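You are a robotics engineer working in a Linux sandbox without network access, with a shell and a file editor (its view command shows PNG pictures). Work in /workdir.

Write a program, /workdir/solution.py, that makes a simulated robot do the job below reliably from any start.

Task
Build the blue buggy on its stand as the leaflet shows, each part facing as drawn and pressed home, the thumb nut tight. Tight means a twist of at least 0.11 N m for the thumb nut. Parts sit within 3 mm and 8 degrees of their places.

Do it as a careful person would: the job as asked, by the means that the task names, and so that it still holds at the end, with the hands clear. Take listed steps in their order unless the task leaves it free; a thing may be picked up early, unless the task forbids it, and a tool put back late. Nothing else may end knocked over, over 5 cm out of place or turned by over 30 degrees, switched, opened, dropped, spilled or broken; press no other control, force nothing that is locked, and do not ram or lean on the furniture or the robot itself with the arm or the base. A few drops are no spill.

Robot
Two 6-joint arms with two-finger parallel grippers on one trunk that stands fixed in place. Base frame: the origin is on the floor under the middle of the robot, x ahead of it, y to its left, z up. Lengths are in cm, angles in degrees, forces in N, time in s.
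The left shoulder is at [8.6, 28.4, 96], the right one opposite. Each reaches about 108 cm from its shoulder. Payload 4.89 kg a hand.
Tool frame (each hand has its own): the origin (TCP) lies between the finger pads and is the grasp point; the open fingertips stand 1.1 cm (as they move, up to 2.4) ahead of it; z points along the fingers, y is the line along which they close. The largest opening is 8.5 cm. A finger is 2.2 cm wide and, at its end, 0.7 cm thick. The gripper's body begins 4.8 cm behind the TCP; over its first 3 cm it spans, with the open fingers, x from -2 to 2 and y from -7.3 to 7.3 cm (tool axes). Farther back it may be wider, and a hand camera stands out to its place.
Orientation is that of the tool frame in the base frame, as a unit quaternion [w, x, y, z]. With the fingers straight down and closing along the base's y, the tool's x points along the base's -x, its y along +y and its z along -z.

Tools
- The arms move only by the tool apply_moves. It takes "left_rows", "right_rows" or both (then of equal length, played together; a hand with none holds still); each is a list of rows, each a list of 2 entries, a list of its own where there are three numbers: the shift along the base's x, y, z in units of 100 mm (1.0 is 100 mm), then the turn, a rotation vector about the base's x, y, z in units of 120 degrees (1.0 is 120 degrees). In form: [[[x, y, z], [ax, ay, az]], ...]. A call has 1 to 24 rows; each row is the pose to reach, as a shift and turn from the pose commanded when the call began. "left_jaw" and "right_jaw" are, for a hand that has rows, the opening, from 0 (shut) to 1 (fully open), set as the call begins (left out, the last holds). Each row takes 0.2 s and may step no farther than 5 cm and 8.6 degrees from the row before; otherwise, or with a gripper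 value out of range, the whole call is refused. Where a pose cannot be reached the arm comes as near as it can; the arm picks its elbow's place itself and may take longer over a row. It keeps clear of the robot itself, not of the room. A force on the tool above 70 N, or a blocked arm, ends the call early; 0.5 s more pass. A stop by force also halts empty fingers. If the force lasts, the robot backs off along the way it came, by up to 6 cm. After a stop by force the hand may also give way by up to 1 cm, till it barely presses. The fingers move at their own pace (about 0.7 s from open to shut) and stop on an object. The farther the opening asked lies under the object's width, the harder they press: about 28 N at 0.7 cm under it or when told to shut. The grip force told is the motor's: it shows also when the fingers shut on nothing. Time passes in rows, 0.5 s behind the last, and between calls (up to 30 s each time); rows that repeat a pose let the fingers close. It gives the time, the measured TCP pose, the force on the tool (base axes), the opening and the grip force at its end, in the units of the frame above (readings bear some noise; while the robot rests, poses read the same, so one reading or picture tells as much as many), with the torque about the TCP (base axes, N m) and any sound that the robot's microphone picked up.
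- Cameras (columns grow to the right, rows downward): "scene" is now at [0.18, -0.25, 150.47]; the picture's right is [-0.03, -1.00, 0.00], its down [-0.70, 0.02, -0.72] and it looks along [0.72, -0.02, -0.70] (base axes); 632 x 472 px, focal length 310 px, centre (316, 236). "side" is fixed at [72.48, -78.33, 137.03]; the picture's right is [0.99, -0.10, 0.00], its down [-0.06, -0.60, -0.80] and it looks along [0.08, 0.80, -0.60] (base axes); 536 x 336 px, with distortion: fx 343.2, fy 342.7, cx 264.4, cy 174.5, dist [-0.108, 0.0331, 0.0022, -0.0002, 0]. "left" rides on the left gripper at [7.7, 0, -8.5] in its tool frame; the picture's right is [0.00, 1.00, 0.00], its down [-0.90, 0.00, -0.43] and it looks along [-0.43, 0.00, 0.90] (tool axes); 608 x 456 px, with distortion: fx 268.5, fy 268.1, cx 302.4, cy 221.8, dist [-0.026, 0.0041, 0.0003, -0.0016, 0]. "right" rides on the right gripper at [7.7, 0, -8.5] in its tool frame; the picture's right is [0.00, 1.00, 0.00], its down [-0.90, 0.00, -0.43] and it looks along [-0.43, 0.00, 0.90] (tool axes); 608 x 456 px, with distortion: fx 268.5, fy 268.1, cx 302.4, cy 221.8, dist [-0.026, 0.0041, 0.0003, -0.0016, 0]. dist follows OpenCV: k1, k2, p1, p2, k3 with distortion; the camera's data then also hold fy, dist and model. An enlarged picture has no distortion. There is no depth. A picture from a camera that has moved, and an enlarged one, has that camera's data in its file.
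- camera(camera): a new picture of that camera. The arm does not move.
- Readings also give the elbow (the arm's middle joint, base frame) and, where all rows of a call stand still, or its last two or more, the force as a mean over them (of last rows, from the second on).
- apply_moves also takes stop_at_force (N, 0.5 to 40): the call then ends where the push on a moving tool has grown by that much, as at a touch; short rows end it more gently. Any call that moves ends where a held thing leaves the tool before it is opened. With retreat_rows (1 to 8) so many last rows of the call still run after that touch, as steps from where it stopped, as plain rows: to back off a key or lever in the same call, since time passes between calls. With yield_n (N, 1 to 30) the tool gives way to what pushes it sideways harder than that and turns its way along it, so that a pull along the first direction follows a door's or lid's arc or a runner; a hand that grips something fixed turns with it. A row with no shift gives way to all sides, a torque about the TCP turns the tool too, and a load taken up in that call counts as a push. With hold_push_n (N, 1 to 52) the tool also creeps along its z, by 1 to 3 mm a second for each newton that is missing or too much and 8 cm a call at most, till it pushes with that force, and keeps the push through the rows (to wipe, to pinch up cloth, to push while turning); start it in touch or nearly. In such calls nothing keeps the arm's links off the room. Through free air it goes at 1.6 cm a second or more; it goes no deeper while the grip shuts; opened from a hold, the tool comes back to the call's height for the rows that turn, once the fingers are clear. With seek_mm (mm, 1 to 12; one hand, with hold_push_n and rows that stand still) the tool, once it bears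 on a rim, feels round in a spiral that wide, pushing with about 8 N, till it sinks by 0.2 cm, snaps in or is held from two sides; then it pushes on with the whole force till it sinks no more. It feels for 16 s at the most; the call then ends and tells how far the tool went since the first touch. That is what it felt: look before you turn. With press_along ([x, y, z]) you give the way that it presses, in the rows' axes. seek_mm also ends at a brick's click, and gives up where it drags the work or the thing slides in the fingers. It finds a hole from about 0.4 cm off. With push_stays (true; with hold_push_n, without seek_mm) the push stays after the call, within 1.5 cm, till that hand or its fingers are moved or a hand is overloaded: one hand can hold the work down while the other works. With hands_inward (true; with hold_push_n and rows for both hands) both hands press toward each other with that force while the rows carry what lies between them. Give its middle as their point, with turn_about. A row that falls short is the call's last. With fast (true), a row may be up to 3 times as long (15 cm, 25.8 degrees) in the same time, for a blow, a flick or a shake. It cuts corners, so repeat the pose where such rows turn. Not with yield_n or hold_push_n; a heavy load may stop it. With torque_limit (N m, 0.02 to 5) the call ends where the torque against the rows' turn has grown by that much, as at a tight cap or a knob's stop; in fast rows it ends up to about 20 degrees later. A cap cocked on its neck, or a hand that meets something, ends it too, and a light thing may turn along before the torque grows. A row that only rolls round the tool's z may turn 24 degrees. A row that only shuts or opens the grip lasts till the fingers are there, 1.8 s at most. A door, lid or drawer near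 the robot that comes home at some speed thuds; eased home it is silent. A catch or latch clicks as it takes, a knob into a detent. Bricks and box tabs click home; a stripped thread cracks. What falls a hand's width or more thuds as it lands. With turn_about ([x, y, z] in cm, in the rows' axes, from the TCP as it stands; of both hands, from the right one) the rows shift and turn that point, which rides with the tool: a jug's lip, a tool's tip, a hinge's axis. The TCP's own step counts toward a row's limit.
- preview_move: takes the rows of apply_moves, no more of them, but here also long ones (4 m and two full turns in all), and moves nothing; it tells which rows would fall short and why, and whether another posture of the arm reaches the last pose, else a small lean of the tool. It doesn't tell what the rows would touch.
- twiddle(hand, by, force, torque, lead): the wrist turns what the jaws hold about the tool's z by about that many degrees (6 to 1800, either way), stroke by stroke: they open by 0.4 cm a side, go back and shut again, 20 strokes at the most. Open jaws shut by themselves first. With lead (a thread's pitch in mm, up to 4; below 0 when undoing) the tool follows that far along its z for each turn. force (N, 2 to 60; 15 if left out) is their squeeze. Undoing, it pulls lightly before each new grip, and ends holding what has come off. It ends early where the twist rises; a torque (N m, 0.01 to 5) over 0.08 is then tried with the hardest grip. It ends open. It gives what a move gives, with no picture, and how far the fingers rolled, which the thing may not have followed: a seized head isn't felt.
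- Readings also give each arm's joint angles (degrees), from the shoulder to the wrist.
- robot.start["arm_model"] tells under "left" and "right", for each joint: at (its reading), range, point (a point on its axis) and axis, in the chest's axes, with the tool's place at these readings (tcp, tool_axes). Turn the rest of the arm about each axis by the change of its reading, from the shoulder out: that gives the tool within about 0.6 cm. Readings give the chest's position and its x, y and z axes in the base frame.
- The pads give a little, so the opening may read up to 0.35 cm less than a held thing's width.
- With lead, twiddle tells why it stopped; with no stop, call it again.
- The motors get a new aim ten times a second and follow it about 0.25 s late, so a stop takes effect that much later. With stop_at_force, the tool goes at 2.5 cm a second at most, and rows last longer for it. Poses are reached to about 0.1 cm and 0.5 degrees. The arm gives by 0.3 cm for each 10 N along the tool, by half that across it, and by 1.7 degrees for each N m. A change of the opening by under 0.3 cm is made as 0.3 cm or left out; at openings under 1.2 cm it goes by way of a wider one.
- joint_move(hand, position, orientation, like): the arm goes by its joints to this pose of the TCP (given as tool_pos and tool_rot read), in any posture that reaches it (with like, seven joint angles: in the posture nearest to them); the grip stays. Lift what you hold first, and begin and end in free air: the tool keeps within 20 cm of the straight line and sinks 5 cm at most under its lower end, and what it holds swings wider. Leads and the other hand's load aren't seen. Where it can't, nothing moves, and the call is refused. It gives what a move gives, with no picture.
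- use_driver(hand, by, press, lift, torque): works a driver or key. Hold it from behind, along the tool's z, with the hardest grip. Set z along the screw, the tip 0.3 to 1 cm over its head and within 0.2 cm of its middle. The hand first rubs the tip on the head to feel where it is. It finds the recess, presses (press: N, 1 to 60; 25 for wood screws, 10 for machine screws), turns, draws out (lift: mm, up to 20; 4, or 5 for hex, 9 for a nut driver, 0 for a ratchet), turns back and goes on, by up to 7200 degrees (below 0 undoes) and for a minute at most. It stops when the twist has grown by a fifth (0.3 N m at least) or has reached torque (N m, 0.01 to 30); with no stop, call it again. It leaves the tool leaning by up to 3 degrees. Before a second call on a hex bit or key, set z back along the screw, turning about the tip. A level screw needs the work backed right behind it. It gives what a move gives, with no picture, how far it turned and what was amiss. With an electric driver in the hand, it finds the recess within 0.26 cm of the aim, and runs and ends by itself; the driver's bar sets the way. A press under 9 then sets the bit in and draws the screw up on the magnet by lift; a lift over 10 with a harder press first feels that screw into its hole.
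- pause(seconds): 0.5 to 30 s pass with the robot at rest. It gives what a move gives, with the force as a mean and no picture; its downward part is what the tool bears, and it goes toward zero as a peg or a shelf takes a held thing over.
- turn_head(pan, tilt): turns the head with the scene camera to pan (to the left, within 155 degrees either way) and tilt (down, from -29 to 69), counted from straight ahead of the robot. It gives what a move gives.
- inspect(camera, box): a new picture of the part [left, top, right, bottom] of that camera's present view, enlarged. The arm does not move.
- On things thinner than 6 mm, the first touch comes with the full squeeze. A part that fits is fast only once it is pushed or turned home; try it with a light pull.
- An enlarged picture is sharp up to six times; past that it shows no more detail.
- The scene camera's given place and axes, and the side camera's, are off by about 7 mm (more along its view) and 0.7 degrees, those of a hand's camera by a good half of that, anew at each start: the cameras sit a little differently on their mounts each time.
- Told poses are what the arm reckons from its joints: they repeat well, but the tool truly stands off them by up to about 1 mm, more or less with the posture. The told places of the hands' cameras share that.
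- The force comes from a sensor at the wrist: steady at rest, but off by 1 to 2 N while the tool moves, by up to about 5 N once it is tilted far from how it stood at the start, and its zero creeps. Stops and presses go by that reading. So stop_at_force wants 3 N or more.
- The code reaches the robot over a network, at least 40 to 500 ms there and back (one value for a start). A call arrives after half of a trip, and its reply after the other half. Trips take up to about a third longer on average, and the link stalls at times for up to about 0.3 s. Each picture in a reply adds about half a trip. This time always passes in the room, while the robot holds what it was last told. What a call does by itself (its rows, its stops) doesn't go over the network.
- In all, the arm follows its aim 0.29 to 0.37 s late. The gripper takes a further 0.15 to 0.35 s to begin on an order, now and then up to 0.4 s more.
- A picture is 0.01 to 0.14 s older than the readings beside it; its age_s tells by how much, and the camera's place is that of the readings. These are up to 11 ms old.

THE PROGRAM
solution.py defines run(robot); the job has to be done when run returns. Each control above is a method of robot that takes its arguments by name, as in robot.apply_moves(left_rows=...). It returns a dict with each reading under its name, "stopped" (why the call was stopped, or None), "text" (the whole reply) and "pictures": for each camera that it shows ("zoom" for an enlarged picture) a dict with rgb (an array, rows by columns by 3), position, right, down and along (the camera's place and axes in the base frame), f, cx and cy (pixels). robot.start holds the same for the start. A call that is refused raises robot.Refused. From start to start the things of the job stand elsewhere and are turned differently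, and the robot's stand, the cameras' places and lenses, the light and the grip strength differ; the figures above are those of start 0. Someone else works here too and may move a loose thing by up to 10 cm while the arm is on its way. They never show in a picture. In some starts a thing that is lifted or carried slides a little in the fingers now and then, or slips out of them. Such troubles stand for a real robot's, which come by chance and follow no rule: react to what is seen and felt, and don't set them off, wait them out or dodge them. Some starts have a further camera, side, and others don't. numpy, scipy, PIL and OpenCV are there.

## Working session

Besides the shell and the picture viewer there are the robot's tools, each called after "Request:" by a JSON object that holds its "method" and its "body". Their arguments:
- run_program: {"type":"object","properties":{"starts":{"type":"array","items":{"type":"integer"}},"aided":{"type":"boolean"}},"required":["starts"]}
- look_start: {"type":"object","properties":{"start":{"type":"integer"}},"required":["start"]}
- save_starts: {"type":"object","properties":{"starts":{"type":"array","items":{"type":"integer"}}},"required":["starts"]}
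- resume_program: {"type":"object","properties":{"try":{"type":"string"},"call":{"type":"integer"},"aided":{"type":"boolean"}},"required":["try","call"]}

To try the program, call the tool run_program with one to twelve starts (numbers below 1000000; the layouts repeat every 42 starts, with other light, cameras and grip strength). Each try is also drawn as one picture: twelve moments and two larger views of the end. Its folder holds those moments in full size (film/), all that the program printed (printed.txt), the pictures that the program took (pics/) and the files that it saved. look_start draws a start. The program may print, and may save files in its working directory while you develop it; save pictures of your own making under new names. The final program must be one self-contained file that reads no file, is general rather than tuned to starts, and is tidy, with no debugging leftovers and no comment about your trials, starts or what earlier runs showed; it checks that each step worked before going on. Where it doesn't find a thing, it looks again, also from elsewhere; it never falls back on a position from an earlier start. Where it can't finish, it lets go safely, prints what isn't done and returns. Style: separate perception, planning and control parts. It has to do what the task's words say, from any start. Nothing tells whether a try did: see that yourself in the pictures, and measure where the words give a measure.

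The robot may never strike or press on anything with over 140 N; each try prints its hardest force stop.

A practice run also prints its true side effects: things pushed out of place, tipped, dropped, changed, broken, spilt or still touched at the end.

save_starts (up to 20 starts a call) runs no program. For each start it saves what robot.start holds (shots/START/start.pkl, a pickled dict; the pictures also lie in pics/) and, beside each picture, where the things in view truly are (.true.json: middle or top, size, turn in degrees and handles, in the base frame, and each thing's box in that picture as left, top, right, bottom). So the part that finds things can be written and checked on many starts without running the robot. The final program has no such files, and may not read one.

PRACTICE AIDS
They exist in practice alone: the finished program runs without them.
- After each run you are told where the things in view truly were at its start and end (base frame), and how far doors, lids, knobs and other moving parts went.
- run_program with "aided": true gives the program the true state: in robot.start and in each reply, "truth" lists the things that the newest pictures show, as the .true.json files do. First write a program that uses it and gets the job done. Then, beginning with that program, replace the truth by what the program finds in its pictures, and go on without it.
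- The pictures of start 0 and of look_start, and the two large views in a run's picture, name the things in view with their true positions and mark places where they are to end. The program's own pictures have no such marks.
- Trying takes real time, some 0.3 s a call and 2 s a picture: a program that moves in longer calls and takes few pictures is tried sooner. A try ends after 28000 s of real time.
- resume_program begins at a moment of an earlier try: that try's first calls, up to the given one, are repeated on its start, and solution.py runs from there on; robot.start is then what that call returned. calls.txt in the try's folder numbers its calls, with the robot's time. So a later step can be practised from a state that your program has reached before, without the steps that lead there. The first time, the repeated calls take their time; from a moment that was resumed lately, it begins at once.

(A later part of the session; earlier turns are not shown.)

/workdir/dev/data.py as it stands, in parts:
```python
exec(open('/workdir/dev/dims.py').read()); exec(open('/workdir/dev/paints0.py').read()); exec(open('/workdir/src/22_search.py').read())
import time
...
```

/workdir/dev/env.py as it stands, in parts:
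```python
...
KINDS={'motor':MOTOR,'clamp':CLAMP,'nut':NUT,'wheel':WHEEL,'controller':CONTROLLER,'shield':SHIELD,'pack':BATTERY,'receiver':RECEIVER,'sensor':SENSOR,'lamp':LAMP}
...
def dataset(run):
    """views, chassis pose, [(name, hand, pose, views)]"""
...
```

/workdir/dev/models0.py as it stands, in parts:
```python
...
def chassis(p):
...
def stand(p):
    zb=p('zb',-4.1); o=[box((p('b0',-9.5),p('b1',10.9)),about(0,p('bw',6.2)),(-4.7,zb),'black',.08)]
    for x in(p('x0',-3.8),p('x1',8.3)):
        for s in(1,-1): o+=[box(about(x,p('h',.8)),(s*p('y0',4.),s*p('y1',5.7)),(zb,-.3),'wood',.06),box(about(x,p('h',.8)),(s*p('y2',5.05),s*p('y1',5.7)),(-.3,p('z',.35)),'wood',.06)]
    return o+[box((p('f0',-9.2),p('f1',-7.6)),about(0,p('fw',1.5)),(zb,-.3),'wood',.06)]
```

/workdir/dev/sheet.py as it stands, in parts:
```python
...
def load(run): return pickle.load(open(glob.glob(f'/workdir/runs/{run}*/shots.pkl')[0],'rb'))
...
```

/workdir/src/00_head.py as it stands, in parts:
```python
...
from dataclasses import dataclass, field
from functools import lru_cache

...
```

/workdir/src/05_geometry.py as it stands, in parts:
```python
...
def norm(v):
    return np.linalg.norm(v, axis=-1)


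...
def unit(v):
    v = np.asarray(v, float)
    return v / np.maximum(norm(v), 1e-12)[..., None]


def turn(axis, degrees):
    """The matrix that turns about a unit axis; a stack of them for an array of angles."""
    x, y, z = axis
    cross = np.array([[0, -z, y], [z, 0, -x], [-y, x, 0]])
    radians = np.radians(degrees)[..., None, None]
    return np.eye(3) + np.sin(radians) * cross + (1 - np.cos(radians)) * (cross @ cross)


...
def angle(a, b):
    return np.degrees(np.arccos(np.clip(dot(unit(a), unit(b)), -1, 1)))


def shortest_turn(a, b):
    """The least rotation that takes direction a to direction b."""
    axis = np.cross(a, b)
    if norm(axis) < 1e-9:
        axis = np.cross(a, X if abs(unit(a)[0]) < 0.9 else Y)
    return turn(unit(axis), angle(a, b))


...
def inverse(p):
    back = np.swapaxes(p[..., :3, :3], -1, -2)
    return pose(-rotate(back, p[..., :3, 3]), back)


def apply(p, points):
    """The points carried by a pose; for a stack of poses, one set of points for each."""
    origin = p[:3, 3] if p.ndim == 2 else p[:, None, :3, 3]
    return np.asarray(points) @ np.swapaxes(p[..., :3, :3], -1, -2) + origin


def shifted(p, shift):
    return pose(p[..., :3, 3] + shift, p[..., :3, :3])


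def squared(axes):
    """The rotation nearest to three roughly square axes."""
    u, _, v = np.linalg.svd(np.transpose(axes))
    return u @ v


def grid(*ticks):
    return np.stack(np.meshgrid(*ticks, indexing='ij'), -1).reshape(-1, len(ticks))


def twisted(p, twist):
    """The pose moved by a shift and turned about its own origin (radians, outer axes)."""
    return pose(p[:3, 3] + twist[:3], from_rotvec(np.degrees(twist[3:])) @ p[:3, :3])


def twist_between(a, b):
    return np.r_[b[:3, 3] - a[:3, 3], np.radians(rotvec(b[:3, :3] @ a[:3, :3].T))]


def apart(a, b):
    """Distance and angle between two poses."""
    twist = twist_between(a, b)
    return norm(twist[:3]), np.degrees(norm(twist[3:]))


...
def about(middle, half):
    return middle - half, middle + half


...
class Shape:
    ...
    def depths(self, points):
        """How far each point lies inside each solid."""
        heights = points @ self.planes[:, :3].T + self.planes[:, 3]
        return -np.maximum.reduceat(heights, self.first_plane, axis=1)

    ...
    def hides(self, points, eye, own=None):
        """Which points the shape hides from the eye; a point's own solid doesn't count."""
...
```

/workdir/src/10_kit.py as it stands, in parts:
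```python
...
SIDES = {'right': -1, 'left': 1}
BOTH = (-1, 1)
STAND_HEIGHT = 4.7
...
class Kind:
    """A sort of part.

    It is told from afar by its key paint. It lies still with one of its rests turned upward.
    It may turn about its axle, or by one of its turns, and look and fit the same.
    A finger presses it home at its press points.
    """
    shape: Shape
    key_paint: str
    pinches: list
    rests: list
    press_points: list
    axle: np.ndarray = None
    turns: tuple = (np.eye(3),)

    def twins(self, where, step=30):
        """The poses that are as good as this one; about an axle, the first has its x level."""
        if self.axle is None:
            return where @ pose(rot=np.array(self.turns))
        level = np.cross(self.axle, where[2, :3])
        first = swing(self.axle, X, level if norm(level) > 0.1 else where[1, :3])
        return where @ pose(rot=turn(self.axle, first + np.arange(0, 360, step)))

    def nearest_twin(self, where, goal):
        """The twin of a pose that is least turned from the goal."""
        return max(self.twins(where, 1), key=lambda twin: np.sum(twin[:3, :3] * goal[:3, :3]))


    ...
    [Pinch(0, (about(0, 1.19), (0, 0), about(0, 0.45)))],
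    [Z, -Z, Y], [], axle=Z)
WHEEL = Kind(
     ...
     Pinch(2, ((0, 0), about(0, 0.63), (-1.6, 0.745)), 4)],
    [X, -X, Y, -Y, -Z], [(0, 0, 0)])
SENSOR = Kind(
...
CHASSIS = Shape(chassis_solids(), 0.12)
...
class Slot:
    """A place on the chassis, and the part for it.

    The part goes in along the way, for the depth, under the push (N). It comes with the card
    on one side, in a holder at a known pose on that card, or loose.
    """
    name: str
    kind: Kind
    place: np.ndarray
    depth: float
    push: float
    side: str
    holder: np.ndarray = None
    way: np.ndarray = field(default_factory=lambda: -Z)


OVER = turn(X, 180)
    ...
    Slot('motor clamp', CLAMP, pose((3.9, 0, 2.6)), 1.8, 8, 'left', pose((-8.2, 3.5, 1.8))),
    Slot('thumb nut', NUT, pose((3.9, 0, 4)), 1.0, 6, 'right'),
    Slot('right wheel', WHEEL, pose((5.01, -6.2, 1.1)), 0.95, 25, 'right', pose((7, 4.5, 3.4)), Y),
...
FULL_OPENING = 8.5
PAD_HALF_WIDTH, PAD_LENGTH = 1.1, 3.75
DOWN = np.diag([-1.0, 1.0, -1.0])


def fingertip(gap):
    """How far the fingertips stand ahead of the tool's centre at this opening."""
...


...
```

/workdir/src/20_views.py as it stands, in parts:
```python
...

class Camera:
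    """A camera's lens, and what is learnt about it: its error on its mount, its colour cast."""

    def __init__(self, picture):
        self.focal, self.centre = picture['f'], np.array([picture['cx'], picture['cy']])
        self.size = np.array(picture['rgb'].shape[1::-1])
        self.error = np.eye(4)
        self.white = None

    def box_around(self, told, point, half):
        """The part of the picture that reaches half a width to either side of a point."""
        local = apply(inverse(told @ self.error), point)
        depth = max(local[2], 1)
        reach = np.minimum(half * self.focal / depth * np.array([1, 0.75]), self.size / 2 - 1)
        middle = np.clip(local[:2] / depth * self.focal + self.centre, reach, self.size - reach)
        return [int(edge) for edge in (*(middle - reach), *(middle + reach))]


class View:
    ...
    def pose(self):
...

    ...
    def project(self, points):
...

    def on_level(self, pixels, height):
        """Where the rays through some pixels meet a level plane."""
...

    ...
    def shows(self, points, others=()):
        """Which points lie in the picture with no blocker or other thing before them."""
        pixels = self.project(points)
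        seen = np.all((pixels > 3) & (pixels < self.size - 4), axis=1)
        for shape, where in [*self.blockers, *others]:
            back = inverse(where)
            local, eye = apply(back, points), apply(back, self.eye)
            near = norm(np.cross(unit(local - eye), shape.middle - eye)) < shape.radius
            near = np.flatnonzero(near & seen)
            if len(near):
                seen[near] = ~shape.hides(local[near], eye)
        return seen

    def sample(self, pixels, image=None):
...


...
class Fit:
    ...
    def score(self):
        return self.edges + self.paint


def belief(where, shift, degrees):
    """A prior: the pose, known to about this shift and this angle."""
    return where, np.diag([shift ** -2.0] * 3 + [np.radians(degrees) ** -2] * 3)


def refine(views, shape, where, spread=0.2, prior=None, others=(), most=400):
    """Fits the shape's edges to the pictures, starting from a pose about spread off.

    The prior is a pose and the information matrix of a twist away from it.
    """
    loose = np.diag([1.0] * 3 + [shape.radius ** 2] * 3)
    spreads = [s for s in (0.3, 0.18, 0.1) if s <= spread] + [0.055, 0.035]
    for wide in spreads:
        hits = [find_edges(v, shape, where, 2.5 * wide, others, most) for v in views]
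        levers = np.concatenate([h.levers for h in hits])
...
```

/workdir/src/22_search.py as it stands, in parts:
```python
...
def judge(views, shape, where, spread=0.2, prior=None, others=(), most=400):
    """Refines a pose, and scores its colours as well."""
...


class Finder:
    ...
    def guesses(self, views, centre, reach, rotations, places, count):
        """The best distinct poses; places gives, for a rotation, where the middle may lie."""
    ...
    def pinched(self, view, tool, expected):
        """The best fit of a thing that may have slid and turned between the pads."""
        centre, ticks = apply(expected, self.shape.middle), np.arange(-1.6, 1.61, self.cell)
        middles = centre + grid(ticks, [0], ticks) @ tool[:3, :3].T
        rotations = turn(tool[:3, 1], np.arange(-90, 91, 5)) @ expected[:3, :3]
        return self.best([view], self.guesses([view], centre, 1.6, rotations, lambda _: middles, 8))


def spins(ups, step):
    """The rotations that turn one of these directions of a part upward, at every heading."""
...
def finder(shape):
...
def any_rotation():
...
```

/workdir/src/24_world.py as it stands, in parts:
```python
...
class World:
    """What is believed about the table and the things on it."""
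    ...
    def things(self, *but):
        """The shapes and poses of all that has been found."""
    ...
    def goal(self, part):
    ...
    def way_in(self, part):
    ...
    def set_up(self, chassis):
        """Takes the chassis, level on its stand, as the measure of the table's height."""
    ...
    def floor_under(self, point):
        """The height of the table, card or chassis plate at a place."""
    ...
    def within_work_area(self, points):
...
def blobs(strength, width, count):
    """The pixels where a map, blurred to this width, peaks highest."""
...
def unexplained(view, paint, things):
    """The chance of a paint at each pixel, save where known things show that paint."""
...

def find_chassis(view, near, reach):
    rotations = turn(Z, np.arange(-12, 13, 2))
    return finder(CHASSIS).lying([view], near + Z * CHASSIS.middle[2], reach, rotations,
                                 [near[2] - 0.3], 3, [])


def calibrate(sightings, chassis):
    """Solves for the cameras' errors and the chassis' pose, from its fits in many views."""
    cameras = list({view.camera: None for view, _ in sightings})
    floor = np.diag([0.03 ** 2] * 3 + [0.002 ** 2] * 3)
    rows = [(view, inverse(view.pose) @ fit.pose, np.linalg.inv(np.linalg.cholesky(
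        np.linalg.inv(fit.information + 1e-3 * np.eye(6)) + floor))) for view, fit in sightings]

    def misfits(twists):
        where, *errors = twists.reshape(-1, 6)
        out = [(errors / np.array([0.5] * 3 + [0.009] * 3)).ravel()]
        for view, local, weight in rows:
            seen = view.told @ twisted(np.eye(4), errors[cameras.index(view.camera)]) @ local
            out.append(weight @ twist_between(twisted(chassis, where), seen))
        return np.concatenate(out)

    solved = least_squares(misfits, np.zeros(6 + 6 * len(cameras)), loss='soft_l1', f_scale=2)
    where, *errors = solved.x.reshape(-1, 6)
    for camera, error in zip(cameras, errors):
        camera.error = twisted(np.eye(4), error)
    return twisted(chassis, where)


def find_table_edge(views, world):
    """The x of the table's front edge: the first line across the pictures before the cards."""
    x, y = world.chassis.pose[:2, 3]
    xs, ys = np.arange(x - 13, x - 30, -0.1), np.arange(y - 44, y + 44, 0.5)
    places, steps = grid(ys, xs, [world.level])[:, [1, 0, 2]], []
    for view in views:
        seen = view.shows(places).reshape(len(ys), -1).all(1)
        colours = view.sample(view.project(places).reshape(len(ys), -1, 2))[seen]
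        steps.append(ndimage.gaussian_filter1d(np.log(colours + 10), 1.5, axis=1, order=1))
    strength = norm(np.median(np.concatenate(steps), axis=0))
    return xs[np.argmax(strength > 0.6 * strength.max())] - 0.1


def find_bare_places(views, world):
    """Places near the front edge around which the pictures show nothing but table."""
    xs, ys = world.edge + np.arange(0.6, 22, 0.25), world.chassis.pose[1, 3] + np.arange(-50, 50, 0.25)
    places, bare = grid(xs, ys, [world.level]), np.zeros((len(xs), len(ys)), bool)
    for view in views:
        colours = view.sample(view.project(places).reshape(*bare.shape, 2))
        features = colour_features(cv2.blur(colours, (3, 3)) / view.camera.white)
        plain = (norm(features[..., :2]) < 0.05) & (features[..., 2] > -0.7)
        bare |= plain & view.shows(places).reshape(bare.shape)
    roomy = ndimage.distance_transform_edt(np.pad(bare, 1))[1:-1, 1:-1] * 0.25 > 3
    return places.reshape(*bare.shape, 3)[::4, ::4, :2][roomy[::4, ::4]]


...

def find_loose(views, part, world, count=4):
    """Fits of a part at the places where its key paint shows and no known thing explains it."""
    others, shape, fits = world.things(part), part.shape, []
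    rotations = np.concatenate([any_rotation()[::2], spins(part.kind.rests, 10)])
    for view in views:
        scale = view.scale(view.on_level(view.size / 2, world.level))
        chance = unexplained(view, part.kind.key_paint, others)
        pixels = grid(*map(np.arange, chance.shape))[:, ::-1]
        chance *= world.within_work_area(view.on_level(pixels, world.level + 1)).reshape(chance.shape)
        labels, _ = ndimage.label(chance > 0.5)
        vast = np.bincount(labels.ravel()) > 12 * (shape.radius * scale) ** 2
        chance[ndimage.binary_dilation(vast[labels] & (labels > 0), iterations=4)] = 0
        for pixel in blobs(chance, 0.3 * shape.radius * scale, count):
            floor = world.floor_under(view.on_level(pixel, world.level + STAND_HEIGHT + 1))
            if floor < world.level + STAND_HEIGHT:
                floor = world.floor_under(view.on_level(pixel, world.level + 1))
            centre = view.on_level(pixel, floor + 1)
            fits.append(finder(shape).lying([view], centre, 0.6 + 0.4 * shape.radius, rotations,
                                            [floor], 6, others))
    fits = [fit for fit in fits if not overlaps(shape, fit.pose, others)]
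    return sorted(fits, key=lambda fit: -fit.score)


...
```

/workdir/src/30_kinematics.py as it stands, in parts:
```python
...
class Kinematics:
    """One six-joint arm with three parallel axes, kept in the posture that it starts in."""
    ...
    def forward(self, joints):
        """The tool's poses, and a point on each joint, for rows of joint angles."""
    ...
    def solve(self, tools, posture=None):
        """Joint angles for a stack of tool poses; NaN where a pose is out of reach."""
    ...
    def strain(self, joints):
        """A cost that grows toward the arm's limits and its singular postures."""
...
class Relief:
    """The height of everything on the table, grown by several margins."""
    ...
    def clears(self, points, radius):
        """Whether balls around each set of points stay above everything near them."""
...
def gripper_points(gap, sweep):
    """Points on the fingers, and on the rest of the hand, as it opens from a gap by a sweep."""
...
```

```bash
cd /workdir && python3 - <<'EOF'
import re
def sub(path, old, new):
    s=open(path).read(); assert s.count(old)==1,(path,old,s.count(old)); open(path,'w').write(s.replace(old,new))

sub('src/20_views.py','''        seen = np.all((pixels > 3) & (pixels < self.size - 4), axis=1)
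        for shape, where in [*self.blockers, *others]:
            back = inverse(where)
            local, eye = apply(back, points), apply(back, self.eye)
            near = norm(np.cross(unit(local - eye), shape.middle - eye)) < shape.radius
            near = np.flatnonzero(near & seen)
            if len(near):
                seen[near] = ~shape.hides(local[near], eye)
        return seen
''','''        seen = np.all((pixels > 3) & (pixels < self.size - 4), axis=1)
        seen[seen] = in_sight(points[seen], self.eye, [*self.blockers, *others])
        return seen
''')
sub('src/20_views.py','''class Camera:''','''def in_sight(points, eye, things):
    """Which points none of the things hides from the eye."""
    seen = np.ones(len(points), bool)
    rays = unit(points - eye)
    for shape, where in things:
        near = norm(np.cross(rays, apply(where, shape.middle) - eye)) < shape.radius
        near = np.flatnonzero(near & seen)
        if len(near):
            back = inverse(where)
            seen[near] = ~shape.hides(apply(back, points[near]), apply(back, eye))
    return seen


class Camera:''')
sub('src/20_views.py','''        return self.edges + self.paint


def belief(where, shift, degrees):
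    """A prior: the pose, known to about this shift and this angle."""
    return where, np.diag([shift ** -2.0] * 3 + [np.radians(degrees) ** -2] * 3)
''','''        return self.edges + self.paint

    @property
    def good(self):
        return self.edges > 0.42 and self.paint > 0.3 and self.score > 0.95


def belief(where, shift, degrees, axes=np.eye(3)):
    """A prior: the pose, known to about these shifts along and angles about some axes."""
    spreads = np.r_[shift * np.ones(3), np.radians(degrees) * np.ones(3)]
    frame = np.kron(np.eye(2), axes) / spreads
    return where, frame @ frame.T


def levelled(where):
    return pose(where[:3, 3], shortest_turn(where[:3, 2], Z) @ where[:3, :3])
''')
s=open('src/24_world.py').read()
a=s.index('def find_chassis'); b=s.index('def calibrate')
s=s[:a]+'''def find_chassis(view, near, reach):
    """The best fit of the bare chassis with the top of its plate near a point."""
    return finder(CHASSIS).lying([view], near + Z * CHASSIS.middle[2], reach,
                                 turn(Z, np.arange(-12, 13, 2)), near[2] + np.arange(-1.3, 1), 3)


'''+s[b:]
a=s.index('def find_table_edge'); b=s.index('def find_bare_places')
s=s[:a]+'''def find_table_edge(view, world):
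    """The x of the table's front edge: the first line across the picture before the stand."""
    x, y = world.chassis.pose[:2, 3]
    xs, ys = np.arange(x - 13, x - 23, -0.1), np.arange(y - 16, y + 16, 0.5)
    pixels = view.project(grid(ys, xs, [world.level])[:, [1, 0, 2]])
    colours = np.log(view.sample(pixels.reshape(len(ys), -1, 2)) + 10)
    steps = norm(np.median(ndimage.gaussian_filter1d(colours, 1.5, axis=1, order=1), axis=0))
    return xs[np.argmax(steps > 0.3 * steps.max())]


'''+s[b:]
a=s.index('def find_loose')
s=s[:a]+'''def fit_card(views, card, world):
    """Refines a card's pose; it lies flat on the table."""
    flat = levelled(shifted(card.pose, Z * (world.level - card.pose[2, 3])))
    return judge(views, card.shape, flat, 0.3, belief(flat, (1, 1, 0.02), (0.05, 0.05, 3)),
                 world.things(card))


def overlaps(shape, where, things):
    """Whether a fair share of the shape would lie inside other things."""
    points = apply(where, 0.8 * shape.skin_points[:80] + 0.2 * shape.middle)
    return any((other.depths(apply(inverse(there), points)).max(1) > 0.05).mean() > 0.15
               for other, there in things
               if norm(apply(there, other.middle) - where[:3, 3]) < other.radius + shape.radius)


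def find_loose(views, part, world):
    """Fits of a part at the places where its key paint shows and no known thing explains it."""
    others, shape, fits = world.things(part), part.shape, []
    rotations = np.concatenate([any_rotation()[::2], spins(part.kind.rests, 10)])
    for view in views:
        scale = view.scale(view.on_level(view.size / 2, world.level))
        chance = unexplained(view, part.kind.key_paint, others)
        places = view.on_level(grid(*map(np.arange, chance.shape))[:, ::-1], world.level + 1)
        chance *= world.within_work_area(places).reshape(chance.shape)
        labels, _ = ndimage.label(chance > 0.5)
        vast = np.bincount(labels.ravel()) > 12 * (shape.radius * scale) ** 2
        chance[ndimage.binary_dilation(vast[labels] & (labels > 0), iterations=4)] = 0
        for pixel in blobs(chance, 0.3 * shape.radius * scale, 3):
            floor = world.floor_under(view.on_level(pixel, world.level + STAND_HEIGHT + 1))
            if floor < world.level + STAND_HEIGHT:
                floor = world.floor_under(view.on_level(pixel, world.level + 1))
            fits.append(finder(shape).lying([view], view.on_level(pixel, floor + 1),
                                            0.6 + 0.4 * shape.radius, rotations, [floor], 6, others))
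    distinct = []
    for fit in sorted(fits, key=lambda fit: -fit.score):
        if fit.score > 0.6 and not overlaps(shape, fit.pose, others) and \\
                all(apart(fit.pose, other.pose)[0] > 2.5 for other in distinct):
            distinct.append(fit)
    return distinct


def find_near(views, part, world):
    """The best fit of a part, in any posture, near where it's believed to be."""
    others, middle = world.things(part), part.middle
    floors = sorted({world.floor_under(middle + 2 * shift) + rise
                     for shift in (X, Y, -X, -Y) for rise in (0, 0.3)})
    believed = judge(views, part.shape, part.pose, 0.3, None, others)
    searched = finder(part.shape).lying(views, middle, 1.8, any_rotation(), floors, 14, others)
    best = searched if searched.score > believed.score + 0.03 else believed
    for flip in part.kind.lookalikes:
        rival = judge(views, part.shape, best.pose @ pose(rot=flip), 0.1, None, others)
        best = rival if rival.score > best.score + 0.02 else best
    return best


def find_in_hand(view, part, tool, grip, others):
    """The fit of a held part, which the pads keep square to them but may let slide and turn."""
    def fit(where):
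        prior = belief(where, (0.15, 0.1, 0.15), (2, 6, 2), tool[:3, :3])
        return judge([view], part.shape, where, 0.2, prior, others)

    best = fit(tool @ grip)
    if best.edges < 0.6 or not best.good:
        slid = fit(finder(part.shape).pinched(view, tool, tool @ grip))
        best = slid if slid.score > best.score + 0.05 else best
    return best
'''
open('src/24_world.py','w').write(s)
sub('src/22_search.py','''        """The best fit of a thing that may have slid and turned between the pads."""''','''        """The likeliest pose of a thing that may have slid and turned between the pads."""''')
sub('src/22_search.py','''        return self.best([view], self.guesses([view], centre, 1.6, rotations, lambda _: middles, 8))''','''        guesses = self.guesses([view], centre, 1.6, rotations, lambda _: middles, 8)
        return self.best([view], guesses).pose''')
sub('src/10_kit.py','''    turns: tuple = (np.eye(3),)

    def twins(self, where, step=30):''','''    turns: tuple = (np.eye(3),)
    lookalikes: tuple = ()

    def twins(self, where, step=20):''')
sub('src/10_kit.py','''    A finger presses it home at its press points.
''','''    Turned by one of its lookalikes, it differs only in the print on its top.
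    A finger presses it home at its press points.
''')
sub('src/10_kit.py','''    [X, -X, Y, -Y, -Z], [(0, 0, 0)])''','''    [X, -X, Y, -Y, -Z], [(0, 0, 0)], lookalikes=(turn(Z, 180),))''')
sub('src/10_kit.py','''    [Z, -Z, Y], [], axle=Z)''','''    [Z, -Z, Y, unit((0, 1, 1))], [], axle=Z)''')
sub('src/10_kit.py','''    The part goes in along the way, for the depth, under the push (N). It comes with the card
    on one side, in a holder at a known pose on that card, or loose.
''','''    The part goes in along the way, for the depth, under the push (N), or is screwed on with a
    lead (mm). It comes with the card on one side, in a holder at a known pose on it, or loose.
''')
sub('src/10_kit.py','''    way: np.ndarray = field(default_factory=lambda: -Z)
''','''    way: np.ndarray = field(default_factory=lambda: -Z)
    lead: float = 0.0
''')
sub('src/10_kit.py',"1.0, 6, 'right'),","1.0, 6, 'right', lead=0.8),")
EOF
cat > src/32_grasps.py <<'EOF'


SWEEP = 0.3
MOST_TILT = 68
REGRASP_COST = 10
ROOM_COSTS = np.array([np.inf, 6, 2.5, 0.7, 0, 0])


@dataclass
class Holds:
    """Ways to hold a part: the tool's poses in the part's frame, their widths and their costs."""
    poses: np.ndarray
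    widths: np.ndarray
    costs: np.ndarray

    def __getitem__(self, index):
        return Holds(self.poses[index], self.widths[index], self.costs[index])


def under_pad(points, offsets):
    """How far each (x, z) point lies within the pad, for each (x, z) place of the pad's tip."""
    across, along = np.moveaxis(points[None] - offsets[:, None], -1, 0)
    return np.minimum(PAD_HALF_WIDTH - abs(across), -along)


def pinch_holds(shape, pinch):
    """The holds by one pair of faces, from all round, that bite well and touch nothing else."""
    spans, normal = np.array(pinch.spans, float), np.eye(3)[pinch.axis]
    centre, width = spans.mean(1), np.ptp(spans[pinch.axis])
    face = np.unique(grid(*[np.linspace(*span, 9) for span in spans]) * (1 - normal), axis=0)
    face -= centre * (1 - normal)
    body = np.r_[shape.skin_points[:600], shape.outline] - centre
    proud = body[abs(body @ normal) > width / 2 + 0.04]
    offsets = grid(np.arange(-3, 4) * 0.3, np.arange(-0.5, 1.3, 0.2))
    for heading in np.arange(0, 360, 7.5):
        along = turn(normal, heading) @ np.roll(normal, 1)
        plane = np.array([np.cross(normal, along), along])
        cover = under_pad(face @ plane.T, offsets)
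        touch = np.clip(cover, 0, 0.2) + 1e-9
        bite, off_centre = cover.max(1), norm(touch @ face / touch.sum(1)[:, None])
        costs = pinch.cost + 6 * np.fmax(0.75 - bite, 0) + 1.5 * off_centre + 0.5 * abs(offsets[:, 0])
        tools = offsets - [0, fingertip(width)]
        fine = (bite > 0.25) & (tools[:, 1] - (body @ along).min() < 4.4) & \
            ~np.any(under_pad(proud @ plane.T, offsets) > -0.12, axis=1)
        for s in BOTH:
            rot = np.c_[s * plane[0], s * normal, along]
            yield pose(centre + tools[fine] @ plane, rot), np.full(fine.sum(), width), costs[fine]


@lru_cache(None)
def holds_of(kind):
    found = [holds for pinch in kind.pinches for holds in pinch_holds(kind.shape, pinch)]
    return Holds(*map(np.concatenate, zip(*found)))


def tilt(tools):
    return angle(tools[..., :3, 2], -Z)


def way_out(tools):
    """The most upright direction in which the pads slide off what they hold."""
    closing = tools[..., :3, 1]
    return unit(Z - closing * closing[..., 2:])


def leaning(tools):
    """The cost of a tool's tilt, and of closing the fingers along a slope."""
    tilts, slopes = tilt(tools), abs(90 - angle(tools[..., :3, 1], Z))
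    return np.where(tilts < MOST_TILT, (tilts / 45) ** 4 + (slopes / 30) ** 2, np.inf)


def crowding(room, tools, widths):
    """The cost of too little room round the open fingers and the hand."""
    costs = np.zeros(len(tools))
    for width in np.unique(widths):
        these = np.flatnonzero(widths == width)
        fingers, hand = gripper_points(width, SWEEP)
        kept = room(tools[these], fingers)
        free = these[kept > 0]
        kept[kept > 0] = np.minimum(kept[kept > 0], np.fmax(room(tools[free], hand) - 1, 0))
        costs[these] = ROOM_COSTS[kept]
    return costs


def rest_pose(shape, up):
    """The shape's pose on the floor z = 0, with its middle over the origin."""
    rot = shortest_turn(up, Z)
    return pose(np.r_[-(rot @ shape.middle)[:2], -(shape.outline @ rot[2]).min()], rot)


def least_over_twins(kind, where, holds, cost_of):
    """For each hold, its least cost over the twins of a part's pose, and that twin."""
    twins = kind.twins(where)
    costs = np.array([cost_of(twin @ holds.poses, holds.widths) for twin in twins])
    return costs.min(0), twins[costs.argmin(0)]


def on_bare_table(tools, widths):
    """The cost of tool poses over a floor z = 0 with nothing else about."""
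    def room(poses, points):
        lowest = (poses[:, 2, :3].astype('f') @ points.T.astype('f')).min(1, initial=np.inf)
        return np.searchsorted(Relief.MARGINS, lowest + poses[:, 2, 3])

    costs = leaning(tools)
    able = np.isfinite(costs)
    costs[able] += crowding(room, tools[able], widths[able])
    return costs


def rest_costs(kind, holds):
    """For each of a part's rests and each hold, the cost of standing the hand there."""
    return np.array([least_over_twins(kind, rest_pose(kind.shape, up), holds, on_bare_table)[0]
                     for up in kind.rests])


@lru_cache(None)
def usual_rest_costs(kind):
    return rest_costs(kind, holds_of(kind))


@dataclass
class Pick:
    """How to take a part: with which hand, by which hold, and from which twin of its pose."""
    cost: float
    side: str
    hold: Holds
    twin: np.ndarray
    opening: float = 0.0


class GraspPlanner:
    """Chooses holds that bring a part to its slot, by way of rests on the table if need be."""

    def __init__(self, world, arms):
        self.world, self.arms = world, arms
        self.failures = []

    def stance(self, side, relief, tools, widths):
        """The cost of standing an arm with its fingers round a part at each tool pose."""
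        arm, costs = self.arms[side], leaning(tools)
        able = np.flatnonzero(np.isfinite(costs))
        joints = arm.solve(tools[able])
        costs[able] += arm.strain(joints) + arm.strain(arm.solve(shifted(tools[able], 8 * Z))) / 4
        able, joints = able[np.isfinite(costs[able])], joints[np.isfinite(costs[able])]
        costs[able[~relief.clears(arm.forward(joints)[1][:, 3:], WRIST_RADIUS)]] = np.inf
        costs[able] += crowding(relief.room, tools[able], widths[able])
        sloping = np.flatnonzero(np.isfinite(costs) & (abs(tools[:, 2, 1]) > 0.15))
        above = shifted(tools[sloping], 1.5 * way_out(tools[sloping]))
        costs[sloping] += crowding(relief.room, above, widths[sloping])
        for failed in self.failures:
            alike = (tools[:, :3, :3] * failed[:3, :3]).sum((1, 2)) > 2.93
            costs += 4 * (alike & (norm(tools[:, :3, 3] - failed[:3, 3]) < 2))
        return costs

    def fitting(self, side, relief, part, holds):
        """For each hold, the cost of putting the part in with it, and the twin of the goal."""
        def cost_of(tools, widths):
            return self.stance(side, relief, tools, widths) + 1.5 * (tilt(tools) / 30) ** 2

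        costs, goals = least_over_twins(part.kind, self.world.goal(part), holds, cost_of)
        if part.slot.lead:
            on_axis = (tilt(holds.poses) < 5) & (norm(holds.poses[:, :2, 3]) < 0.25)
            costs[~on_axis] = np.inf
        return costs + holds.costs, goals

    def onward(self, side, relief, part):
        """The cost still to come after taking the part by each hold, or from each rest."""
        holds, resting = holds_of(part.kind), usual_rest_costs(part.kind)
        held = fitting = self.fitting(side, relief, part, holds)[0]
        for _ in range(3):
            lying = REGRASP_COST + (resting + holds.costs + held).min(1)
            held = np.minimum(fitting, (resting + lying[:, None]).min(0))
        return held, lying

    def pick(self, part):
        """The best way to take a part from where it lies, or None."""
        relief, holds, picks = Relief(self.world, part), holds_of(part.kind), []
        for side in self.arms:
            ahead = holds.costs + self.onward(side, relief, part)[0]
            useful = np.flatnonzero(np.isfinite(ahead))
            if len(useful):
                costs, twins = least_over_twins(part.kind, part.pose, holds[useful],
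                                                partial(self.stance, side, relief))
                best = np.argmin(costs + ahead[useful])
                across = 0.1 * max(-SIDES[side] * part.middle[1], 0)
                picks.append(Pick(costs[best] + ahead[useful][best] + across, side,
                                  holds[useful[best]], twins[best]))
        pick = min(picks, key=lambda p: p.cost, default=None)
        if pick is None or np.isinf(pick.cost):
            return None
        tool, width = (pick.twin @ pick.hold.poses)[None], pick.hold.widths
        sweeps = [sweep for sweep in (0.5, 0.75) if width + 2 * sweep <= FULL_OPENING and
                  relief.room(tool, np.concatenate(gripper_points(width, sweep)))[0] >= 2]
        pick.opening = width + 2 * max(sweeps, default=SWEEP)
        return pick

    def place(self, side, part, hold):
        """Where a held part should go: whether into its slot, and its pose there; or None."""
        relief = Relief(self.world, part)
        (cost,), (goal,) = self.fitting(side, relief, part, hold)
        held, lying = self.onward(side, relief, part)
        by_rest = rest_costs(part.kind, hold)[:, 0] + lying
        for rest in np.argsort(by_rest):
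            if by_rest[rest] < cost - 3:
                where = self._resting_place(side, relief, part, hold, rest, held)
                if where is not None:
                    return False, where
        return (True, goal) if np.isfinite(cost) else None

    def _resting_place(self, side, relief, part, hold, rest, held):
        """A bare place and a heading at which the part can be laid down and taken up anew."""
        kind, holds, world = part.kind, holds_of(part.kind), self.world
        flat = rest_pose(kind.shape, kind.rests[rest])
        spots = np.c_[world.bare_places, np.full(len(world.bare_places), world.level)]
        ring = turn(Z, np.arange(0, 360, 20)) @ X
        yard = np.concatenate([ring * share * (kind.shape.radius + 1.5) for share in (0, 0.3, 0.6, 1)])
        spots = spots[relief.room(pose(spots), yard + 0.4 * Z) >= 3]
        spots = spots[spots[:, 0] > world.edge + kind.shape.radius + 1.5]
        if not len(spots):
            return None
        spots = np.random.default_rng(len(self.failures)).permutation(spots)[:120]
        stands = pose(spots[:, None], turn(Z, np.arange(0, 360, 15))).reshape(-1, 4, 4)

        def cost_at(places, hold):
            twin = least_over_twins(kind, flat, hold, on_bare_table)[1][0]
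            return twin, self.stance(side, relief, places @ twin @ hold.poses[0],
                                     hold.widths.repeat(len(places)))

        twin, costs = cost_at(stands, hold)
        costs += 2 * np.exp((world.edge + kind.shape.radius - stands[:, 0, 3]) / 2) + \
            0.03 * abs(stands[:, 1, 3] - world.chassis.pose[1, 3])
        short = np.argsort(costs)[:600]
        ahead = holds.costs + held
        choices = np.argsort(usual_rest_costs(kind)[rest] + ahead)[:60]
        choices = choices[np.unique(holds.poses[choices, :3, :3].round(2), True, axis=0)[1]]
        costs = costs[short] + np.min([cost_at(stands[short], holds[[k]])[1] + ahead[k]
                                       for k in np.sort(choices)[:8]], axis=0)
        return stands[short[costs.argmin()]] @ twin if np.isfinite(costs.min()) else None

    def press(self, part, point):
        """The hand and the tool pose that set the shut fingertips on a point of a part, or None."""
        way, relief = self.world.way_in(part), Relief(self.world, part)
        skin = apply(part.pose, part.shape.skin_points) - apply(part.pose, point)
        under_tips = skin[norm(np.cross(skin, way)) < 0.9]
        target = apply(part.pose, point) + way * (under_tips @ way).min()
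        level = abs(way[2]) < 0.5
        lean = [unit(way - k * Z) for k in (0.6, 0.8, 1)] if level else \
            [unit(way + k * X) for k in (0, 0.2)]
        rots = np.concatenate([turn(along, np.arange(0, 360, 15)) @ shortest_turn(Z, along)
                               for along in lean])
        tools = pose(target - fingertip(0) * rots[:, :, 2] - 0.6 * level * way, rots)
        costs = np.array([self.stance(side, relief, tools, np.zeros(len(tools))) for side in self.arms])
        side, best = np.unravel_index(np.argmin(costs + angle(rots[:, :, 2], way) / 10), costs.shape)
        return (list(self.arms)[side], tools[best]) if np.isfinite(costs[side, best]) else None
EOF
cat > src/34_routes.py <<'EOF'


ROW_STEP, ROW_TURN = 4.0, 7.5


def straight_path(start, goal, step=ROW_STEP):
    """Poses from start (left out) to goal, no more than a step and a row's turn apart."""
    distance, degrees = apart(start, goal)
    count = int(np.ceil(max(distance / step, degrees / ROW_TURN) - 0.002))
    return [twisted(start, twist_between(start, goal) * (k + 1) / count) for k in range(count)]


def crossings(arm, start, goal):
    """Paths that turn the tool as the joints like to: along a straight line, and along an arc."""
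    ends = arm.solve(np.array([start, goal]))
    if not np.isnan(ends).any():
        count = int(max(abs(ends[1] - ends[0]).sum(), apart(start, goal)[0])) + 2
        arc = arm.forward(np.linspace(*ends, count))[0]
        yield pose(np.linspace(start[:3, 3], goal[:3, 3], count), arc[:, :3, :3])
        yield arc


def thinned(arm, path):
    """As few of a fine path's poses as keep the steps within a row's limits."""
    joints, kept = arm.solve(path), [0]
    for k in range(2, len(path)):
        distance, degrees = apart(path[kept[-1]], path[k])
        if distance > ROW_STEP or degrees > ROW_TURN or abs(joints[k] - joints[kept[-1]]).max() > 10:
            kept.append(k - 1)
    return [*path[kept[1:]], path[-1]]


def plan_route(arm, relief, start, goal, points):
    """A lift, a crossing and a descent that carry the points over everything; or None."""
    for height in min(start[2, 3], goal[2, 3]) + np.arange(0, 32, 1.5):
        up, over = (shifted(end, Z * max(height - end[2, 3], 0)) for end in (start, goal))
        for path in crossings(arm, up, over):
            joints = arm.solve(path)
            if not np.isnan(joints).any() and abs(np.diff(joints, axis=0)).max() < 8 and \
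                    relief.clears(arm.forward(joints)[1][:, 3:], WRIST_RADIUS).all() and \
                    np.all(relief.room(path, points, 4) == 5):
                slow = shifted(goal, Z * min(over[2, 3] - goal[2, 3], 3))
                return (straight_path(start, up), thinned(arm, path),
                        straight_path(over, slow, 3) + straight_path(slow, goal, 1))
    return None


def sighting_poses(mount, target, distance, rots):
    """The tool's poses, at these rotations, with the camera aimed at the target from a distance."""
    return pose(target - rots @ (mount[:3, 2] * distance + mount[:3, 3]), rots)


def outlook(headings, tilts):
    """The tool's rotation when tilted forward from upright and then turned to a heading."""
    return turn(Z, headings) @ turn(Y, -np.asarray(tilts)) @ DOWN


class Lookouts:
    """The poses from which one hand's camera can see a thing, and how good they are."""

    def __init__(self, arm, mount, relief, thing, others, distance):
        rots = outlook(*grid(np.arange(-180, 180, 15), (-4, 10, 24)).T)
        tools = np.concatenate([sighting_poses(mount, thing.middle, distance + more, rots)
                                for more in (0, 5)])
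        joints = arm.solve(tools)
        costs = arm.strain(joints) + np.repeat([0, 0.7], len(rots)) + abs(tilt(tools) - 10) / 40
        clear = relief.room(shifted(tools, -2 * Z), all_gripper_points(FULL_OPENING), 4) == 5
        able = np.isfinite(costs) & clear
        self.arm, self.tools, self.joints, self.costs = arm, tools[able], joints[able], costs[able]
        self.target, self.eyes = thing.middle, (self.tools @ mount)[:, :3, 3]
        points = apply(thing.pose, 0.9 * thing.shape.skin_points[:24] + 0.1 * thing.shape.middle)
        self.costs += [8 * (1 - in_sight(points, eye, others).mean()) for eye in self.eyes]

    def best(self, here, earlier_eyes, facing=None):
        """A pose near the present one, with a line of sight unlike the earlier ones."""
        sights = unit(self.eyes - self.target)
        costs = self.costs + np.nan_to_num(abs(self.joints - self.arm.solve(here[None])).sum(1)) / 200
        for eye in earlier_eyes:
            costs += 8 * np.fmax(1 - angle(sights, eye - self.target) / 50, 0)
        if facing is not None:
            costs += 20 * np.fmax(0.5 - sights @ facing, 0)
        return self.tools[costs.argmin()]
EOF
python3 - <<'EOF'
def sub(path, old, new):
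    s=open(path).read(); assert s.count(old)==1,(path,old,s.count(old)); open(path,'w').write(s.replace(old,new))
sub('/workdir/src/00_head.py','import lru_cache','import lru_cache, partial')
sub('/workdir/src/10_kit.py','PAD_HALF_WIDTH, PAD_LENGTH = 1.1, 3.75\n','PAD_HALF_WIDTH, PAD_LENGTH = 1.1, 3.75\nWRIST_RADIUS = 6.0\n')
open('/workdir/src/30_kinematics.py','a').write('''

def all_gripper_points(gap):
    return np.concatenate(gripper_points(round(float(gap), 1), 0))
''')
EOF
cat > dev/p1.py <<'EOF'
from env import *
def scene(run):
    S,ch,G,cards=dataset(run); n=int(run.split('start')[1]); st=pickle.load(open(f'/workdir/shots/{n}/start.pkl','rb'))
    w=World(); w.set_up(levelled(ch)); w.edge=find_table_edge(S[1]['v'],w)
    for s in cards: w.cards[s].pose=cards[s]
    for name,h,T,vs in G:
        c=[p for p in w.parts if p.kind is KINDS[name] and p.pose is None]
        p=max(c,key=lambda p:p.slot.side==h); p.pose=T
    S[0]['v'].camera.error=inverse(S[1]['v'].told)@ch@inverse(judge([S[1]['v']],CHASSIS,ch,.3).pose)@S[1]['v'].pose
    w.bare_places=find_bare_places([s['v'] for s in S[1:4]],w)
    chest=pose(st['chest position'],squared(st['chest axes']))
    return w,{s:Kinematics(st['arm_model'][s],chest) for s in SIDES}
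if __name__=='__main__':
  for run in sys.argv[1:]:
    w,arms=scene(run); print(run,'edge',w.edge-w.chassis.pose[0,3],len(w.bare_places)); P=GraspPlanner(w,arms)
    t=time.time(); Relief(w); print('relief',time.time()-t)
    for p in w.parts:
        for hop in range(4):
            t=time.time(); k=P.pick(p)
            if k is None: print(p.slot.name,'NO PICK'); break
            T=k.twin@k.hold.poses; t1=time.time()
            r=P.place(k.side,p,Holds(k.hold.poses[None],np.array([k.hold.widths]),np.array([k.hold.costs])))
            print(f'{p.slot.name:16s}{k.side:6s} cost {k.cost:.1f} hold {k.hold.costs:.1f} w {k.hold.widths:.2f} open {k.opening:.1f} tilt {tilt(T):.0f} at {k.hold.poses[:3,3]}','->',r and (r[0],r[1][:3,3],round(tilt(r[1]@k.hold.poses)),r[1][2,:3]),f'{t1-t:.1f}s {time.time()-t1:.1f}s',flush=True)
            if r is None: break
            p.pose=r[1]
            if r[0]: break
        p.pose=w.goal(p); p.fitted=True
EOF
cd /workdir && python3 dev/p1.py 009_start0 2>&1 | tail -30
```

```text
009_start0 edge -17.299999999999756 194
relief 0.13149189949035645
right motor     right  cost 2.6 hold 0.9 w 1.90 open 3.4 tilt 1 at [-1.55  0.    2.54] -> (True, array([83.3 , -3.86, 79.81]), 0, array([ 0., -0.,  1.])) 1.0s 0.3s
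left motor      left   cost 2.6 hold 0.9 w 1.90 open 3.4 tilt 0 at [-1.55  0.   -2.54] -> (True, array([83.31,  3.64, 79.81]), 0, array([ 0.,  0., -1.])) 0.6s 0.3s
motor clamp     left   cost 0.8 hold 0.0 w 2.00 open 3.5 tilt 0 at [ 0.   -0.   -1.93] -> (True, array([82.19, -0.11, 81.31]), 0, array([ 0.,  0., -1.])) 3.8s 0.9s
thumb nut       right  cost 0.6 hold 0.2 w 2.38 open 3.9 tilt 0 at [0.   0.   2.11] -> (True, array([82.19, -0.11, 82.71]), 0, array([-0.,  0.,  1.])) 8.9s 2.2s
right wheel     right  cost 2.5 hold 0.6 w 5.60 open 7.1 tilt 7 at [ 0.   -0.74  1.  ] -> (True, array([83.29, -6.31, 79.81]), 21, array([ 0.34, -0.  ,  0.94])) 5.7s 2.3s
left wheel      left   cost 2.5 hold 0.6 w 5.60 open 7.1 tilt 7 at [ 0.   -0.74  1.  ] -> (True, array([83.31,  6.09, 79.81]), 21, array([-0.34,  0.  ,  0.94])) 5.0s 2.3s
controller      left   cost 4.9 hold 0.8 w 4.21 open 5.7 tilt 8 at [0.   0.23 1.64] -> (True, array([74.59, -0.1 , 79.67]), 8, array([ 0., -0.,  1.])) 0.7s 0.3s
driver shield   right  cost 1.4 hold 0.3 w 3.99 open 5.5 tilt 7 at [ 0.26 -0.38  2.5 ] -> (True, array([74.59, -0.1 , 80.96]), 7, array([ 0., -0.,  1.])) 1.4s 0.5s
battery pack    right  cost 27.8 hold 3.8 w 5.60 open 7.1 tilt 23 at [2.42 0.   0.68] -> (False, array([ 74.6, -35.1,  75.4]), 68, array([0., 0., 1.])) 1.2s 1.4s
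battery pack    right  cost 3.8 hold 1.3 w 1.90 open 3.4 tilt 7 at [ 0.   -0.36  2.71] -> (True, array([86.59, -0.12, 80.11]), 7, array([ 0., -0.,  1.])) 1.3s 0.2s
receiver        right  cost 24.9 hold 1.8 w 2.58 open 4.1 tilt 23 at [-2.48  0.   -0.33] -> (False, array([64.17, -1.1 , 74.7 ]), 8, array([-1.,  0.,  0.])) 1.0s 1.5s
receiver        right  cost 11.8 hold 1.1 w 2.58 open 4.1 tilt 67 at [-1.51  0.    2.08] -> (True, array([78.79, -0.1 , 80.85]), 23, array([ 0., -0.,  1.])) 0.7s 0.2s
distance sensor right  cost 15.5 hold 2.6 w 4.50 open 6.0 tilt 61 at [1.47 0.   1.34] -> (True, array([69.79, -0.09, 80.86]), 30, array([ 0., -0.,  1.])) 1.7s 0.6s
right lamp      right  cost 9.5 hold 1.0 w 1.73 open 3.2 tilt 26 at [ 0.04 -1.67  1.66] -> (True, array([69.69, -3.89, 80.96]), 52, array([ 0., -0.,  1.])) 1.1s 0.4s
left lamp NO PICK
```

```bash
cd /workdir && cat > dev/p2.py <<'EOF'
from p1 import *
w,arms=scene('009_start0'); P=GraspPlanner(w,arms)
for p in w.parts[:-1]: p.pose=w.goal(p); p.fitted=True
p=w.parts[-1]; H=holds_of(p.kind); R=Relief(w,p); print(p.pose)
for wd in np.unique(H.widths):
    m=H.widths==wd
    print(wd,m.sum(),'rests',(usual_rest_costs(p.kind)+H.costs)[:,m].min(1),'fit',P.fitting('left',R,p,H[m])[0].min(),'pick',(P.stance('left',R,p.pose@H.poses[m],H.widths[m])+H.costs[m]).min())
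print(P.onward('left',R,p)[1])
EOF
python3 dev/p2.py
```

```text
[[ 0.01 -1.    0.03 69.9 ]
 [-0.06  0.03  1.   31.44]
 [-1.   -0.01 -0.06 74.98]
 [ 0.    0.    0.    1.  ]]
1.6 3920 rests [ inf  inf 1.24 1.94] fit inf pick 1.8160622417774137
1.73 4840 rests [0.87 0.87  inf  inf] fit 0.18616093691405003 pick inf
2.8499999999999996 3540 rests [ inf  inf 4.96 3.7 ] fit inf pick 8.113718402883482
[16.28 25.74   inf   inf]
```

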